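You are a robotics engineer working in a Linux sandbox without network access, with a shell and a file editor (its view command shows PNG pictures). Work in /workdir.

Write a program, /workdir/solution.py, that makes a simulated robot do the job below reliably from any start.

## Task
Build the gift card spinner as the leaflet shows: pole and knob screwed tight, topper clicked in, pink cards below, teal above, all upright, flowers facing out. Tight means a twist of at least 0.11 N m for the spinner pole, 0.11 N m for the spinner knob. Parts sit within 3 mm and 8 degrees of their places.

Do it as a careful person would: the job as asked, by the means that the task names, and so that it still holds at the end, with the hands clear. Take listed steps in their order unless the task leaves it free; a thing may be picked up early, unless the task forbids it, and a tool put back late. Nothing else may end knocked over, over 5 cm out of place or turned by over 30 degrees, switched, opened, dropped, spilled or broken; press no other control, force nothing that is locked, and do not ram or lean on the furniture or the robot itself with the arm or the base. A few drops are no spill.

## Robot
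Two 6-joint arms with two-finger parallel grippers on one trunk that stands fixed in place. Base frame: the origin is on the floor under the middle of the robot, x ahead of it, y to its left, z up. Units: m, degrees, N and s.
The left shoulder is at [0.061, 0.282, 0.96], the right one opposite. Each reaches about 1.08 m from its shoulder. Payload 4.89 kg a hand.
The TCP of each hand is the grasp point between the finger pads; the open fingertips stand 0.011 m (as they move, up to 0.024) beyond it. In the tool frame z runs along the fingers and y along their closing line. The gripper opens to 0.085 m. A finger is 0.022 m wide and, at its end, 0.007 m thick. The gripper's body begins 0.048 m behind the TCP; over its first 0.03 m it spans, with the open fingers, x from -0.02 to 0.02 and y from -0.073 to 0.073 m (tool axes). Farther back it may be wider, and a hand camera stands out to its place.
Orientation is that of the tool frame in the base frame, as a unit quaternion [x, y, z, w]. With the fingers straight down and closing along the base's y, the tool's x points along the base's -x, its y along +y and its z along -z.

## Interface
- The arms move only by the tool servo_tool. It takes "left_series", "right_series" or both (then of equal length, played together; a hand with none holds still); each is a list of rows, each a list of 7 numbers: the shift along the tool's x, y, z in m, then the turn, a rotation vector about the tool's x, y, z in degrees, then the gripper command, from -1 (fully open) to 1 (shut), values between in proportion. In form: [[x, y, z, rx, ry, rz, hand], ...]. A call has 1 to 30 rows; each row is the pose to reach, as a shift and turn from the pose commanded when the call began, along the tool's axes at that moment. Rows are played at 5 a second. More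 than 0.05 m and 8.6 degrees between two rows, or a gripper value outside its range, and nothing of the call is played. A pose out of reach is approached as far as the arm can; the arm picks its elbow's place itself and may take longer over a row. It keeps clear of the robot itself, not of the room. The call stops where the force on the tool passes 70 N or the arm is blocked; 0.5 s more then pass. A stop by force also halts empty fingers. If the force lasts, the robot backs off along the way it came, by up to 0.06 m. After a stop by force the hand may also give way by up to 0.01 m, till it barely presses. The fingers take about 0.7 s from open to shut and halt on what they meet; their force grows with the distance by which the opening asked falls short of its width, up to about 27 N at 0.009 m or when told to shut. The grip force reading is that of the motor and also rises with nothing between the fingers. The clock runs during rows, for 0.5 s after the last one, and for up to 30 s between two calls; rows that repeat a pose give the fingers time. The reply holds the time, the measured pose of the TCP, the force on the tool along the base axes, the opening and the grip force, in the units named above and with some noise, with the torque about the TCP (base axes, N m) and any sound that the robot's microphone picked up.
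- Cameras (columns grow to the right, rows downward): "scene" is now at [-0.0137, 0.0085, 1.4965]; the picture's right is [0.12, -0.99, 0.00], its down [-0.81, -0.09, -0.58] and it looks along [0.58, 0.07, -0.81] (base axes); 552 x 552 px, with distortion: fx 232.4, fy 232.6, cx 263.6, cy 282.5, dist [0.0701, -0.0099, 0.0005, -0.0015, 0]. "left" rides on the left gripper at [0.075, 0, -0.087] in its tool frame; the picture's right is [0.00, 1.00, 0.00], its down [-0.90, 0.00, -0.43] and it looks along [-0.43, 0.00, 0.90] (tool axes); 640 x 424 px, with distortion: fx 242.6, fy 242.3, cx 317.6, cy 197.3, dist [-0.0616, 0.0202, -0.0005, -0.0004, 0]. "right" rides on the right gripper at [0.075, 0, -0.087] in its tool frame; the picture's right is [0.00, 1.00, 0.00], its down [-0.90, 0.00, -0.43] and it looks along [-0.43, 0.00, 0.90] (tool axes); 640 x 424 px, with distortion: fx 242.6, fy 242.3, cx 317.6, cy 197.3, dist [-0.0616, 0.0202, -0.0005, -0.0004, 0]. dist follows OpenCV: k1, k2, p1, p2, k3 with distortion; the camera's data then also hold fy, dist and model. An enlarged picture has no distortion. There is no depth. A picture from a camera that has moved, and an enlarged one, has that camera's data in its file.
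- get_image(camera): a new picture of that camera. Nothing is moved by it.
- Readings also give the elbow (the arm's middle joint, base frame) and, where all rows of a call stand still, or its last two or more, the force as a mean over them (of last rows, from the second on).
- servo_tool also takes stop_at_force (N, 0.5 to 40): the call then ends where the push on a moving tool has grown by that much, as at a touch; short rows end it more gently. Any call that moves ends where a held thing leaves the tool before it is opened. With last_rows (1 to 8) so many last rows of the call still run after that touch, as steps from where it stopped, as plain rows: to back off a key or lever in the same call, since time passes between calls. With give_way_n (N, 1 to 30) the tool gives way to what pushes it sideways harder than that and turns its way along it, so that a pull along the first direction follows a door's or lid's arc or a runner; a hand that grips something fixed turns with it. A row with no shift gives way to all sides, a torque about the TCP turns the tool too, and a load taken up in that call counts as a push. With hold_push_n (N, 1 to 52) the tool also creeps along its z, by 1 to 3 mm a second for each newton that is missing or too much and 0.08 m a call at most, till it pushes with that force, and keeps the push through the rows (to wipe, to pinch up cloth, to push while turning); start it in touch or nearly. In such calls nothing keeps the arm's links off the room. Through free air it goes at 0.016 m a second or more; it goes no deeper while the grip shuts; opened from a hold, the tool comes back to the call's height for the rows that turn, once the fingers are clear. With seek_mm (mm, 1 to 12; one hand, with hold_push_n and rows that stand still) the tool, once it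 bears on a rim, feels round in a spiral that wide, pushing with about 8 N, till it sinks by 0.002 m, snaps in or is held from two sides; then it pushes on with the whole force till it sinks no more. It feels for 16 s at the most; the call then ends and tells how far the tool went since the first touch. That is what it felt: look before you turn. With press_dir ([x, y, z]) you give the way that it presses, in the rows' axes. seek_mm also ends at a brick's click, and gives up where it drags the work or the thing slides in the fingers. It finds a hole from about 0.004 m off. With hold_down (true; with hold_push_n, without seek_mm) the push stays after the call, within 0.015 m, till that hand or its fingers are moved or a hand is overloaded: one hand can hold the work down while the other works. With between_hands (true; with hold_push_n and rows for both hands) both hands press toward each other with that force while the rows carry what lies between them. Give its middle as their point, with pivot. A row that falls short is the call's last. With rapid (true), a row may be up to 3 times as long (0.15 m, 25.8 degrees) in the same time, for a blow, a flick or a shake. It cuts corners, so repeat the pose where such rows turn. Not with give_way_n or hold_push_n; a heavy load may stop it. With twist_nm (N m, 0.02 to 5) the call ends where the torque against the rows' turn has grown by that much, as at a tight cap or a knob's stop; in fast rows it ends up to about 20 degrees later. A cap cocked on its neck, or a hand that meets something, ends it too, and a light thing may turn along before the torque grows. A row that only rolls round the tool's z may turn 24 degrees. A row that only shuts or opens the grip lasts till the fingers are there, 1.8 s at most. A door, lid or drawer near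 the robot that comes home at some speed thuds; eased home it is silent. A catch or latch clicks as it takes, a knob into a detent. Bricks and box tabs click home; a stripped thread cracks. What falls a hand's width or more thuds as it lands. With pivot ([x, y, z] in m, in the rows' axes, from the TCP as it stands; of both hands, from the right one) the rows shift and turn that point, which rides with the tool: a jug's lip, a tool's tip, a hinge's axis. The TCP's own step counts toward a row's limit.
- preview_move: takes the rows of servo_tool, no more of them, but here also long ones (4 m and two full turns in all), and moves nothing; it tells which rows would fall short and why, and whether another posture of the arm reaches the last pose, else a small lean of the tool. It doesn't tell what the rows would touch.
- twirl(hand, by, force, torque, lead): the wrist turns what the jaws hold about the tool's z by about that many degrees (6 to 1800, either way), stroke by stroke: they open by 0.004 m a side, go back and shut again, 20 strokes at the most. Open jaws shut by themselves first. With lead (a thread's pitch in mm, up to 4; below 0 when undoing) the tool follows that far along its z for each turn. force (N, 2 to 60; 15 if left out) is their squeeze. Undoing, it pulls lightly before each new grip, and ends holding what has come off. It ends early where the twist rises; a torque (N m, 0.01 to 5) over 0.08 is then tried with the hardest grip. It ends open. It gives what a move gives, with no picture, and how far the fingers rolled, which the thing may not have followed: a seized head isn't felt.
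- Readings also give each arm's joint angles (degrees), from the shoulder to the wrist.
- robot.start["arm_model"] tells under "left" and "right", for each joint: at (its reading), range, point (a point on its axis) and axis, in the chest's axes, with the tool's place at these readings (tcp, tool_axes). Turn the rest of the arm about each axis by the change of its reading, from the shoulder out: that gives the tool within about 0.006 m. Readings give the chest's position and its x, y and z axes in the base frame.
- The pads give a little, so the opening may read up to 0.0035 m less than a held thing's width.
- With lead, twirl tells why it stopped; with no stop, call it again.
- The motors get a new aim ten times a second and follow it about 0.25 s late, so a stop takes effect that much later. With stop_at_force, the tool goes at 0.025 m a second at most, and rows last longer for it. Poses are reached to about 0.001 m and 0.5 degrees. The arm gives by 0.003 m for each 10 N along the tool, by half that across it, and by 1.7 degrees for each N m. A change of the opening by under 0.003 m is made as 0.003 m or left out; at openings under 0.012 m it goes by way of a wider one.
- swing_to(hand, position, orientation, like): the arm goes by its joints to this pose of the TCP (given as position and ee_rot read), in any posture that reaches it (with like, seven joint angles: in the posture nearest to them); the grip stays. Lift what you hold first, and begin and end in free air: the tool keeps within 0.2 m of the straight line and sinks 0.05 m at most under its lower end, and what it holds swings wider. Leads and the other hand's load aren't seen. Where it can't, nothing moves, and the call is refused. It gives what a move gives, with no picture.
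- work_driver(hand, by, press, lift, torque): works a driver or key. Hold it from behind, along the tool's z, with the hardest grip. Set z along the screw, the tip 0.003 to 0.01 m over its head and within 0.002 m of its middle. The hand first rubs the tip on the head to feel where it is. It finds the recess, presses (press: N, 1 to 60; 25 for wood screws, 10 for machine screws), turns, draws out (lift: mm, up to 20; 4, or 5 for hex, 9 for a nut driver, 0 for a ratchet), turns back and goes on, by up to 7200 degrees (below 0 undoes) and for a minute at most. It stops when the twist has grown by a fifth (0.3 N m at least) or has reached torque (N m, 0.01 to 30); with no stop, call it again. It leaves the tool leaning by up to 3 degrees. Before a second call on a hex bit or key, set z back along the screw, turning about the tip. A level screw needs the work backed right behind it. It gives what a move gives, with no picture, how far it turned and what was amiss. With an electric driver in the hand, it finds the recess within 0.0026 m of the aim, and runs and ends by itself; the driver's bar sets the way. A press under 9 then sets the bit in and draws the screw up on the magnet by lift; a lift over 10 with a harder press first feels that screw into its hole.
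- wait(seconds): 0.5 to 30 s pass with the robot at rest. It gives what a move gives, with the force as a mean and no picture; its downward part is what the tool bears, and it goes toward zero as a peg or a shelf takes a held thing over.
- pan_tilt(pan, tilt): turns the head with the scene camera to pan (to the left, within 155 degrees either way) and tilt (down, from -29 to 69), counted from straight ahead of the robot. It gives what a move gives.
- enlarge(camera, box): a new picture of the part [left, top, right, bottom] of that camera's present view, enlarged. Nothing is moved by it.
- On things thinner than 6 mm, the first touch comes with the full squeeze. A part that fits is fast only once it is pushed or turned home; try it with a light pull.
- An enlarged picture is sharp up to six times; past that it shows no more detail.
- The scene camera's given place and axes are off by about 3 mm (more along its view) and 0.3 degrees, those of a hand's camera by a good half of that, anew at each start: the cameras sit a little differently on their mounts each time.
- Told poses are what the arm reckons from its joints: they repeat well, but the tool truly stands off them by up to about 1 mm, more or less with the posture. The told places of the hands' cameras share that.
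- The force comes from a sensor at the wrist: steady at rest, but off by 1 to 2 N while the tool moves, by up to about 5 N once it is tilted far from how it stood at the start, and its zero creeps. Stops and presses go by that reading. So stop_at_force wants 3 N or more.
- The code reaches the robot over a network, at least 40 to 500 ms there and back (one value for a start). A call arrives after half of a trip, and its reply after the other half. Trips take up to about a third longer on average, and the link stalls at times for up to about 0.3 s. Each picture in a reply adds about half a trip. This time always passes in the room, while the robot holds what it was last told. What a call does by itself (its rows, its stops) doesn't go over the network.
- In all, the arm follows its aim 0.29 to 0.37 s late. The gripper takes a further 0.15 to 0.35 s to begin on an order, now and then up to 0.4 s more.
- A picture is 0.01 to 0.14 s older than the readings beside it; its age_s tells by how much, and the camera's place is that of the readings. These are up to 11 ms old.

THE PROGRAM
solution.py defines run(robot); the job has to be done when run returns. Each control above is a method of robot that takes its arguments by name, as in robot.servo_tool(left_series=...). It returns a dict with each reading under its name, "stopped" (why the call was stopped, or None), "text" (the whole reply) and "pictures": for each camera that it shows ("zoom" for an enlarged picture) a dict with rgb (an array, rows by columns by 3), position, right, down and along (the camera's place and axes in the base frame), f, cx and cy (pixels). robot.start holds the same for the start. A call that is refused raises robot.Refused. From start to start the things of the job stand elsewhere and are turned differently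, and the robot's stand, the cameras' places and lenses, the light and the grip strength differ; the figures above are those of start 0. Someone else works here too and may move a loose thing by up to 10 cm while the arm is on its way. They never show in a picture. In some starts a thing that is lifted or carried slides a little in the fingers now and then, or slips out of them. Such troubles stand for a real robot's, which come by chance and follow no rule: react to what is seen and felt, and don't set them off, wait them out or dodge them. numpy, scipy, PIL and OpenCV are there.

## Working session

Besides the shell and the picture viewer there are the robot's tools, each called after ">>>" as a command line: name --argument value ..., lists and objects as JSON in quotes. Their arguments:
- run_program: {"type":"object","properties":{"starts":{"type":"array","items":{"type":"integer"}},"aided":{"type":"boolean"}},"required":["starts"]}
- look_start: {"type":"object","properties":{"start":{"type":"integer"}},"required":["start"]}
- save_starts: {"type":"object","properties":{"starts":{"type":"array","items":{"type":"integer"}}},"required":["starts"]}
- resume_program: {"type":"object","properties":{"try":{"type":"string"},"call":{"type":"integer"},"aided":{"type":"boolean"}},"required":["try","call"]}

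Start 0 reads:
time_s: 0.0
left_position: [0.5492, 0.2892, 1.0819]
left_ee_rot: [0.0, 1.0, 0.0, 0.0]
left_contact_force: [0.0, 0.0, 0.0]
left_moment: [0.0, 0.0, 0.0]
left_grip_width: 0.0853
left_gripper_force: 0.1
left_joint angles: [-0.4, 0.2, 0.0, 98.8, 98.9, 90.0, -0.4]
left_elbow: [0.0612, 0.4131, 1.3851]
right_position: [0.5267, -0.1914, 1.0258]
right_ee_rot: [-0.001, 1.0, -0.001, 0.0]
right_contact_force: [0.0, 0.0, 0.0]
right_moment: [0.0, 0.0, 0.0]
right_grip_width: 0.0853
right_gripper_force: 0.0
right_joint angles: [11.2, 3.7, 0.0, 103.5, 107.3, 90.1, 11.1]
right_elbow: [0.0859, -0.4079, 1.3841]
chest position: [-0.0001, 0.0001, 0.9599]
chest axes: [[1.0, 0.0, 0.0], [0.0, 1.0, 0.0], [0.0, 0.0, 1.0]]
head pan, tilt: [6.7, 54.3]
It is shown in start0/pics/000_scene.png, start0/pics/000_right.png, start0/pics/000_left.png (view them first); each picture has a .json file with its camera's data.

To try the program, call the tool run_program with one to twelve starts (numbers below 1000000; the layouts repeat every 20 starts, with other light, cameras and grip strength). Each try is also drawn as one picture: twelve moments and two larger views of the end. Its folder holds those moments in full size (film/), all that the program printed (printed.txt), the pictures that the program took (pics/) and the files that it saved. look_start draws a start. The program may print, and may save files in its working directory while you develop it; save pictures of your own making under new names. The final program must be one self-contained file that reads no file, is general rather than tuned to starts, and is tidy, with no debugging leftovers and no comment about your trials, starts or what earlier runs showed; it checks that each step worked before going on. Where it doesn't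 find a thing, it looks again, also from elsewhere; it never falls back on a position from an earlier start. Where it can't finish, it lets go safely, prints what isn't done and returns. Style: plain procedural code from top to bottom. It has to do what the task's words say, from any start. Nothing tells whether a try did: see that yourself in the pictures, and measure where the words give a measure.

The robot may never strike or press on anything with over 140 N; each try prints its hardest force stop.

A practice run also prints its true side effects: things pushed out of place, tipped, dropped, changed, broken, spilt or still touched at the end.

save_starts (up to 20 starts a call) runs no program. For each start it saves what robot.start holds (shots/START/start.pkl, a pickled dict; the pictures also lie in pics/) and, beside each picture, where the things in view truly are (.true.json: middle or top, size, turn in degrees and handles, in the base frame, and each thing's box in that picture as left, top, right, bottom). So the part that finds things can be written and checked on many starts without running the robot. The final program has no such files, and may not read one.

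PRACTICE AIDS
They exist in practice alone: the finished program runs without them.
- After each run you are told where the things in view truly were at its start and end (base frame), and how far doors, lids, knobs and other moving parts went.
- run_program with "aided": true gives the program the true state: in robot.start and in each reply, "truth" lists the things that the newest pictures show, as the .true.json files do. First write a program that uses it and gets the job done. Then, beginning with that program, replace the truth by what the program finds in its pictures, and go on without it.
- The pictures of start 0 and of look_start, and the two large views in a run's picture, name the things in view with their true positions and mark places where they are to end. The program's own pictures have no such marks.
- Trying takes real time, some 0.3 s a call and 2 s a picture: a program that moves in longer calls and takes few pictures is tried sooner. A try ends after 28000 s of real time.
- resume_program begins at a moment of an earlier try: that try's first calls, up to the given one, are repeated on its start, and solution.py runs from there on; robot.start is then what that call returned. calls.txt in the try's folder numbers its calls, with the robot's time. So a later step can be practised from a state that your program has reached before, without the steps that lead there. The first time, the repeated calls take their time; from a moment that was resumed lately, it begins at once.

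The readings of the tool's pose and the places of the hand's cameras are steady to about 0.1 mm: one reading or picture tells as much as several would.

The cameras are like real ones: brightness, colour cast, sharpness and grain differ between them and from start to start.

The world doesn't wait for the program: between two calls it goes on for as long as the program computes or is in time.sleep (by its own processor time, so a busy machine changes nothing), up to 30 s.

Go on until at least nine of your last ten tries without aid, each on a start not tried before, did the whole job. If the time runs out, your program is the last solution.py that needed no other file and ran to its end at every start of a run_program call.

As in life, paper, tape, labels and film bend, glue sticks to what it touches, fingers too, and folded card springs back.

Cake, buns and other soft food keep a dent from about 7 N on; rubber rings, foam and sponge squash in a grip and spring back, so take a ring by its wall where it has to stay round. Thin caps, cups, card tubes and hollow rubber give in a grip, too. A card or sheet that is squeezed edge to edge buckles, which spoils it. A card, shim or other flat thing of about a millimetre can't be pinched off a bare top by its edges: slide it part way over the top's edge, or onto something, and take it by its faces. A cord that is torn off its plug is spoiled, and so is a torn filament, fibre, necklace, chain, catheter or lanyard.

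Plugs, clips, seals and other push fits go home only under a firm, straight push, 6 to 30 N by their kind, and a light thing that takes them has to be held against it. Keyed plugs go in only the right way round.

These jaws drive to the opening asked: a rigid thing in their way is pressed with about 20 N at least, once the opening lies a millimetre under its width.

```bash
cd /workdir; ls -laR . | head -50; cat start0/pics/*.json; nproc; free -g; python3 -V
```

```text
.:
total 16
drwxr-xr-x  4 agent agent 4096 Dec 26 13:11 .
drwxr-xr-x 22 root  root  4096 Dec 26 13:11 ..
drwxr-xr-x  2 agent agent 4096 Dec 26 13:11 pics
drwxr-xr-x  3 agent agent 4096 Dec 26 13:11 start0

./pics:
total 8
drwxr-xr-x 2 agent agent 4096 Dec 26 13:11 .
drwxr-xr-x 4 agent agent 4096 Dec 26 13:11 ..

./start0:
total 12
drwxr-xr-x 3 agent agent 4096 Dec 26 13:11 .
drwxr-xr-x 4 agent agent 4096 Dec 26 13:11 ..
drwxr-xr-x 2 agent agent 4096 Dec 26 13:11 pics

./start0/pics:
total 1184
drwxr-xr-x 2 agent agent   4096 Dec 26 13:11 .
drwxr-xr-x 3 agent agent   4096 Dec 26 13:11 ..
-rw-r--r-- 1 agent agent    273 Jan  1  1970 000_left.json
-rw-r--r-- 1 agent agent 370085 Jan  1  1970 000_left.png
-rw-r--r-- 1 agent agent    276 Jan  1  1970 000_right.json
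-rw-r--r-- 1 agent agent 414255 Jan  1  1970 000_right.png
-rw-r--r-- 1 agent agent    278 Jan  1  1970 000_scene.json
-rw-r--r-- 1 agent agent 398188 Jan  1  1970 000_scene.png
{"position": [0.4742, 0.29, 1.1683], "right": [0.0027, 1.0, -0.0009], "down": [0.9022, -0.002, 0.4314], "along": [0.4314, -0.002, -0.9022], "f": 242.6, "cx": 317.6, "cy": 197.3, "fy": 242.3, "dist": [-0.0616, 0.0202, -0.0005, -0.0004, 0], "model": "radial", "age_s": 0.116}{"position": [0.4525, -0.1902, 1.1123], "right": [0.0014, 1.0, -0.0022], "down": [0.9019, -0.0004, 0.432], "along": [0.432, -0.0026, -0.9019], "f": 242.6, "cx": 317.6, "cy": 197.3, "fy": 242.3, "dist": [-0.0616, 0.0202, -0.0005, -0.0004, 0], "model": "radial", "age_s": 0.102}{"position": [-0.0137, 0.0085, 1.4965], "right": [0.1168, -0.9932, 0.0], "down": [-0.8066, -0.0949, -0.5834], "along": [0.5794, 0.0682, -0.8122], "f": 232.4, "cx": 263.6, "cy": 282.5, "fy": 232.6, "dist": [0.0701, -0.0099, 0.0005, -0.0015, 0], "model": "radial", "age_s": 0.109}2
               total        used        free      shared  buff/cache   available
Mem:               3           0           3           0           0           3
Swap:              0           0           0
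Python 3.13.15
```

View /workdir/start0/pics/000_scene.png

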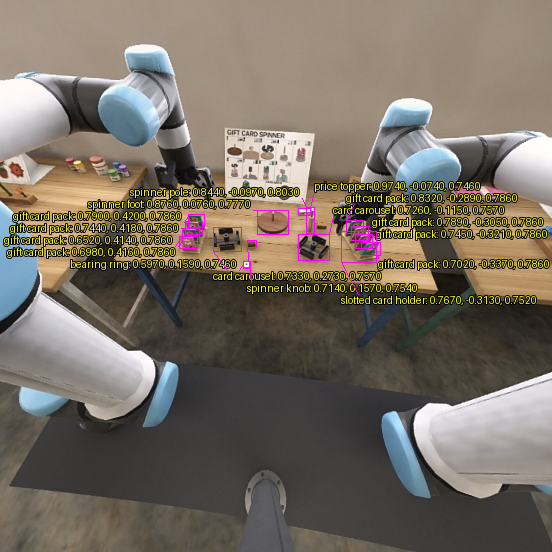

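View /workdir/start0/pics/000_right.png

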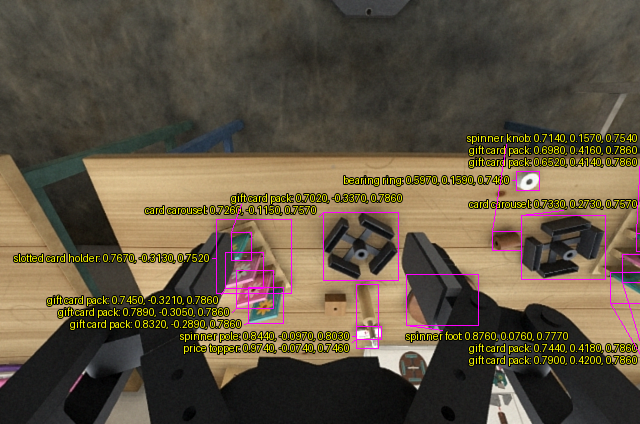

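View /workdir/start0/pics/000_left.png

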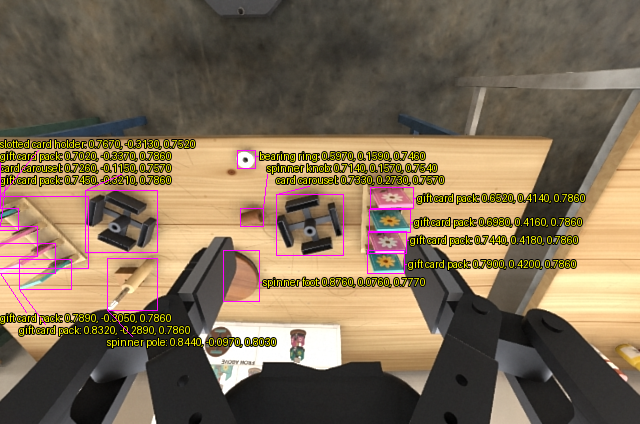

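>>> save_starts --starts '[0,1,2,3,4,5,6,7,8,9,10,11,12,13,14,15,16,17,18,19]'

```text
shots/0: start.pkl, pics/000_scene.true.json, pics/000_right.true.json, pics/000_left.true.json
shots/1: start.pkl, pics/000_scene.true.json, pics/000_right.true.json, pics/000_left.true.json
shots/2: start.pkl, pics/000_scene.true.json, pics/000_right.true.json, pics/000_left.true.json
shots/3: start.pkl, pics/000_scene.true.json, pics/000_right.true.json, pics/000_left.true.json
shots/4: start.pkl, pics/000_scene.true.json, pics/000_right.true.json, pics/000_left.true.json
shots/5: start.pkl, pics/000_scene.true.json, pics/000_right.true.json, pics/000_left.true.json
shots/6: start.pkl, pics/000_scene.true.json, pics/000_right.true.json, pics/000_left.true.json
shots/7: start.pkl, pics/000_scene.true.json, pics/000_right.true.json, pics/000_left.true.json
shots/8: start.pkl, pics/000_scene.true.json, pics/000_right.true.json, pics/000_left.true.json
shots/9: start.pkl, pics/000_scene.true.json, pics/000_right.true.json, pics/000_left.true.json
shots/10: start.pkl, pics/000_scene.true.json, pics/000_right.true.json, pics/000_left.true.json
shots/11: start.pkl, pics/000_scene.true.json, pics/000_right.true.json, pics/000_left.true.json
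shots/12: start.pkl, pics/000_scene.true.json, pics/000_right.true.json, pics/000_left.true.json
shots/13: start.pkl, pics/000_scene.true.json, pics/000_right.true.json, pics/000_left.true.json
shots/14: start.pkl, pics/000_scene.true.json, pics/000_right.true.json, pics/000_left.true.json
shots/15: start.pkl, pics/000_scene.true.json, pics/000_right.true.json, pics/000_left.true.json
shots/16: start.pkl, pics/000_scene.true.json, pics/000_right.true.json, pics/000_left.true.json
shots/17: start.pkl, pics/000_scene.true.json, pics/000_right.true.json, pics/000_left.true.json
shots/18: start.pkl, pics/000_scene.true.json, pics/000_right.true.json, pics/000_left.true.json
shots/19: start.pkl, pics/000_scene.true.json, pics/000_right.true.json, pics/000_left.true.json
```

```bash
cd /workdir; cat > solution.py <<'EOF'
import numpy as np
def run(robot):
    print(robot.start.keys())
    for k,v in robot.start.items():
        if k not in ('pictures',): print(k, v)
    r = robot.enlarge(camera='scene', box=[215,120,325,210])
    print(r['text'])
    print({k:(v if k!='rgb' else v.shape) for k,v in r['pictures']['zoom'].items()})
    r = robot.enlarge(camera='scene', box=[220,125,275,175])
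    r = robot.enlarge(camera='scene', box=[265,125,320,175])
    r = robot.enlarge(camera='scene', box=[220,155,275,205])
    r = robot.enlarge(camera='scene', box=[265,155,320,205])
    r = robot.enlarge(camera='scene', box=[170,190,280,280])
    r = robot.enlarge(camera='scene', box=[280,190,390,280])
    r = robot.enlarge(camera='left', box=[220,140,420,290])
    r = robot.enlarge(camera='right', box=[210,200,420,350])
EOF
```

```text
(no output)
```

>>> run_program --starts '[0]' --aided true

```text
start 0: the program ran to its end; ended at 4 s after 9 calls; force stops 0; side effects: none; picture: runs/002_start0/film.png
truly, at the start (base frame, m): spinner foot middle [0.876, 0.076, 0.777], turned -104.0 degrees; bearing ring middle [0.597, 0.159, 0.746], turned -2.0 degrees; card carousel middle [0.733, 0.273, 0.757], turned -75.0 degrees; gift card pack middle [0.652, 0.414, 0.786], turned -88.0 degrees; gift card pack middle [0.744, 0.418, 0.786], turned -88.0 degrees; gift card pack middle [0.745, -0.321, 0.786], turned -70.0 degrees; gift card pack middle [0.789, -0.305, 0.786], turned -70.0 degrees; card carousel middle [0.726, -0.115, 0.757], turned 60.0 degrees; gift card pack middle [0.698, 0.416, 0.786], turned -88.0 degrees; gift card pack middle [0.79, 0.42, 0.786], turned -88.0 degrees; gift card pack middle [0.702, -0.337, 0.786], turned -70.0 degrees; gift card pack middle [0.832, -0.289, 0.786], turned -70.0 degrees; spinner pole middle [0.844, -0.097, 0.803], turned -129.0 degrees; spinner knob middle [0.714, 0.157, 0.754], turned -74.0 degrees; price topper middle [0.974, -0.074, 0.746], turned 99.0 degrees; slotted card holder middle [0.767, -0.313, 0.752], turned -70.0 degrees
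truly, at the end (base frame, m): spinner foot middle [0.876, 0.076, 0.777], turned -104.0 degrees; bearing ring middle [0.597, 0.159, 0.746], turned -2.0 degrees; card carousel middle [0.733, 0.273, 0.757], turned -75.0 degrees; gift card pack middle [0.652, 0.414, 0.786], turned -88.0 degrees; gift card pack middle [0.744, 0.418, 0.786], turned -88.0 degrees; gift card pack middle [0.745, -0.321, 0.786], turned -70.0 degrees; gift card pack middle [0.789, -0.305, 0.786], turned -70.0 degrees; card carousel middle [0.726, -0.115, 0.757], turned 60.0 degrees; gift card pack middle [0.698, 0.416, 0.786], turned -88.0 degrees; gift card pack middle [0.79, 0.42, 0.786], turned -88.0 degrees; gift card pack middle [0.702, -0.337, 0.786], turned -70.0 degrees; gift card pack middle [0.832, -0.289, 0.786], turned -70.0 degrees; spinner pole middle [0.844, -0.097, 0.803], turned -129.0 degrees; spinner knob middle [0.714, 0.157, 0.754], turned -74.0 degrees; price topper middle [0.974, -0.074, 0.746], turned 99.0 degrees; slotted card holder middle [0.767, -0.313, 0.752], turned -70.0 degrees
oot_top_z': [0.748, 0.824]}, {'name': 'gift card pack', 'centre': [0.832, -0.289, 0.786], 'size': [0.056, 0.006, 0.076], 'yaw': -70.0, 'tilt': 0, 'foot_top_z': [0.748, 0.824]}, {'name': 'spinner pole', 'centre': [0.844, -0.097, 0.803], 'size': [0.025, 0.025, 0.127], 'yaw': -129.0, 'tilt': 0, 'foot_top_z': [0.74, 0.867]}, {'name': 'spinner knob', 'centre': [0.714, 0.157, 0.754], 'size': [0.028, 0.028, 0.036], 'yaw': -74.0, 'tilt': 90, 'foot_top_z': [0.74, 0.768]}, {'name': 'price topper', 'centre': [0.974, -0.074, 0.746], 'size': [0.056, 0.014, 0.055], 'yaw': 99.0, 'tilt': 96, 'foot_top_z': [0.736, 0.756]}, {'name': 'slotted card holder', 'centre': [0.767, -0.313, 0.752], 'size': [0.08, 0.17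, 0.024], 'yaw': -70.0, 'tilt': 0, 'foot_top_z': [0.74, 0.764]}]
arm_model {'left': {'at': [-0.39, 0.15, 0.0, 98.81, 98.95, 89.99, -0.4], 'range': [[-170.0, 170.0], [-95.0, 112.0], [0.0, 0.0], [2.0, 164.0], [-66.0, 273.0], [-170.0, 170.0], [-175.0, 175.0]], 'point': [[0.06, 0.42, 0.0], [0.0609, 0.282, 0.0], [0.0609, 0.282, 0.0], [0.0612, 0.413, 0.425], [0.4484, 0.4156, 0.364], [0.4492, 0.2886, 0.364], [0.5492, 0.2893, 0.2639]], 'axis': [[0.0, 0.0, -1.0], [-0.0068, 1.0, 0.0], [0.0, 0.0, 0.0], [-0.0068, 1.0, 0.0], [0.0068, -1.0, 0.0], [1.0, 0.0068, -0.0002], [0.0002, 0.0001, 1.0]], 'slides': [False, False, False, False, False, False, False], 'tcp': [0.5492, 0.2893, 0.1219], 'tool_axes': [[-1.0, 0.0002, 0.0002], [0.0002, 1.0, -0.0001], [-0.0002, -0.0001, -1.0]]}, 'right': {'at': [11.19, 3.74, 0.0, 103.53, 107.3, 90.07, 11.14], 'range': [[-170.0, 170.0], [-95.0, 112.0], [0.0, 0.0], [2.0, 164.0], [-66.0, 273.0], [-170.0, 170.0], [-175.0, 175.0]], 'point': [[0.06, -0.42, 0.0], [0.0332, -0.2846, 0.0], [0.0332, -0.2846, 0.0], [0.0858, -0.4078, 0.4241], [0.4531, -0.3351, 0.3077], [0.4284, -0.2105, 0.3077], [0.5266, -0.1912, 0.2078]], 'axis': [[0.0, 0.0, 1.0], [-0.1941, 0.981, 0.0], [0.0, 0.0, 0.0], [-0.1941, 0.981, 0.0], [0.1941, -0.981, 0.0], [-0.981, -0.1941, -0.0005], [0.0007, -0.0011, -1.0]], 'slides': [False, False, False, False, False, False, False], 'tcp': [0.5267, -0.1914, 0.0657], 'tool_axes': [[-1.0, -0.0009, -0.0007], [-0.0009, 1.0, -0.0011], [0.0007, -0.0011, -1.0]]}}
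5.07 times; it has an f, cx and cy of its own
{'position': array([-0.0137,  0.0086,  1.4965]), 'right': array([ 0.1168, -0.9932,  0.    ]), 'down': array([-0.8066, -0.0949, -0.5834]), 'along': array([ 0.5794,  0.0682, -0.8122]), 'f': 1178.5, 'cx': 243.6, 'cy': 857.8, 'age_s': 0.09, 'rgb': (552, 552, 3)}
```

```bash
cd /workdir; ls -R runs | head -50; cat runs/002_start0/printed.txt | cut -c1-3000 | head -40; cat shots/0/pics/000_scene.true.json
```

```text
runs:
002_start0

runs/002_start0:
calls.txt
film
film.png
pics
printed.txt
solution.py

runs/002_start0/film:
00_0s.png
01_0s.png
02_0s.png
03_0s.png
04_0s.png
05_0s.png
06_4s.png
07_4s.png
08_4s.png
09_4s.png
10_4s.png
11_4s.png

runs/002_start0/pics:
000_left.json
000_left.png
000_right.json
000_right.png
000_scene.json
000_scene.png
001_zoom.json
001_zoom.png
002_zoom.json
002_zoom.png
003_zoom.json
003_zoom.png
004_zoom.json
004_zoom.png
005_zoom.json
005_zoom.png
006_zoom.json
006_zoom.png
007_zoom.json
007_zoom.png
008_zoom.json
008_zoom.png
009_zoom.json
009_zoom.png
dict_keys(['stopped', 'text', 'time_s', 'left_position', 'left_ee_rot', 'left_contact_force', 'left_moment', 'left_grip_width', 'left_gripper_force', 'left_joint angles', 'left_elbow', 'right_position', 'right_ee_rot', 'right_contact_force', 'right_moment', 'right_grip_width', 'right_gripper_force', 'right_joint angles', 'right_elbow', 'chest position', 'chest axes', 'head pan, tilt', 'truth', 'pictures', 'arm_model'])
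stopped None
text time_s: 0.0
left_position: [0.5492, 0.2892, 1.0819]
left_ee_rot: [0.0, 1.0, 0.0, 0.0]
left_contact_force: [0.0, 0.0, 0.0]
left_moment: [0.0, 0.0, 0.0]
left_grip_width: 0.0853
left_gripper_force: 0.1
left_joint angles: [-0.4, 0.2, 0.0, 98.8, 98.9, 90.0, -0.4]
left_elbow: [0.0612, 0.4131, 1.3851]
right_position: [0.5267, -0.1914, 1.0258]
right_ee_rot: [-0.001, 1.0, -0.001, 0.0]
right_contact_force: [0.0, 0.0, 0.0]
right_moment: [0.0, 0.0, 0.0]
right_grip_width: 0.0853
right_gripper_force: 0.0
right_joint angles: [11.2, 3.7, 0.0, 103.5, 107.3, 90.1, 11.1]
right_elbow: [0.0859, -0.4079, 1.3841]
chest position: [-0.0001, 0.0001, 0.9599]
chest axes: [[1.0, 0.0, 0.0], [0.0, 1.0, 0.0], [0.0, 0.0, 1.0]]
head pan, tilt: [6.7, 54.3]
time_s 0.0
left_position [0.5492, 0.2892, 1.0819]
left_ee_rot [0.0, 1.0, 0.0, 0.0]
left_contact_force [0.0, 0.0, 0.0]
left_moment [0.0, 0.0, 0.0]
left_grip_width 0.0853
left_gripper_force 0.1
left_joint angles [-0.4, 0.2, 0.0, 98.8, 98.9, 90.0, -0.4]
left_elbow [0.0612, 0.4131, 1.3851]
right_position [0.5267, -0.1914, 1.0258]
right_ee_rot [-0.001, 1.0, -0.001, 0.0]
right_contact_force [0.0, 0.0, 0.0]
right_moment [0.0, 0.0, 0.0]
right_grip_width 0.0853
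right_gripper_force 0.0
right_joint angles [11.2, 3.7, 0.0, 103.5, 107.3, 90.1, 11.1]
right_elbow [0.0859, -0.4079, 1.3841]
chest position [-0.0001, 0.0001, 0.9599]
{"time_s": 0.0, "things": [{"name": "spinner foot", "centre": [0.876, 0.076, 0.777], "size": [0.15, 0.15, 0.075], "yaw": -104.0, "tilt": 0, "foot_top_z": [0.74, 0.815], "box": [257, 210, 288, 234]}, {"name": "bearing ring", "centre": [0.597, 0.159, 0.746], "size": [0.03, 0.03, 0.012], "yaw": -2.0, "tilt": 0, "foot_top_z": [0.74, 0.752], "box": [243, 261, 250, 268]}, {"name": "card carousel", "centre": [0.733, 0.273, 0.757], "size": [0.118, 0.118, 0.034], "yaw": -75.0, "tilt": 0, "foot_top_z": [0.74, 0.774], "box": [213, 227, 241, 251]}, {"name": "gift card pack", "centre": [0.652, 0.414, 0.786], "size": [0.056, 0.006, 0.076], "yaw": -88.0, "tilt": 0, "foot_top_z": [0.748, 0.824], "box": [179, 236, 197, 248]}, {"name": "gift card pack", "centre": [0.744, 0.418, 0.786], "size": [0.056, 0.006, 0.076], "yaw": -88.0, "tilt": 0, "foot_top_z": [0.748, 0.824], "box": [185, 221, 202, 234]}, {"name": "gift card pack", "centre": [0.745, -0.321, 0.786], "size": [0.056, 0.006, 0.076], "yaw": -70.0, "tilt": 0, "foot_top_z": [0.748, 0.824], "box": [355, 234, 372, 248]}, {"name": "gift card pack", "centre": [0.789, -0.305, 0.786], "size": [0.056, 0.006, 0.076], "yaw": -70.0, "tilt": 0, "foot_top_z": [0.748, 0.824], "box": [351, 226, 368, 240]}, {"name": "card carousel", "centre": [0.726, -0.115, 0.757], "size": [0.118, 0.118, 0.034], "yaw": 60.0, "tilt": 0, "foot_top_z": [0.74, 0.774], "box": [298, 234, 329, 260]}, {"name": "gift card pack", "centre": [0.698, 0.416, 0.786], "size": [0.056, 0.006, 0.076], "yaw": -88.0, "tilt": 0, "foot_top_z": [0.748, 0.824], "box": [182, 228, 199, 241]}, {"name": "gift card pack", "centre":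 [0.79, 0.42, 0.786], "size": [0.056, 0.006, 0.076], "yaw": -88.0, "tilt": 0, "foot_top_z": [0.748, 0.824], "box": [188, 214, 204, 227]}, {"name": "gift card pack", "centre": [0.702, -0.337, 0.786], "size": [0.056, 0.006, 0.076], "yaw": -70.0, "tilt": 0, "foot_top_z": [0.748, 0.824], "box": [361, 242, 380, 255]}, {"name": "gift card pack", "centre": [0.832, -0.289, 0.786], "size": [0.056, 0.006, 0.076], "yaw": -70.0, "tilt": 0, "foot_top_z": [0.748, 0.824], "box": [346, 220, 363, 233]}, {"name": "spinner pole", "centre": [0.844, -0.097, 0.803], "size": [0.025, 0.025, 0.127], "yaw": -129.0, "tilt": 0, "foot_top_z": [0.74, 0.867], "box": [306, 207, 314, 233]}, {"name": "spinner knob", "centre": [0.714, 0.157, 0.754], "size": [0.028, 0.028, 0.036], "yaw": -74.0, "tilt": 90, "foot_top_z": [0.74, 0.768], "box": [247, 240, 256, 247]}, {"name": "price topper", "centre": [0.974, -0.074, 0.746], "size": [0.056, 0.014, 0.055], "yaw": 99.0, "tilt": 96, "foot_top_z": [0.736, 0.756], "box": [298, 208, 310, 215]}, {"name": "slotted card holder", "centre": [0.767, -0.313, 0.752], "size": [0.08, 0.17, 0.024], "yaw": -70.0, "tilt": 0, "foot_top_z": [0.74, 0.764], "box": [341, 231, 376, 262]}]}
```

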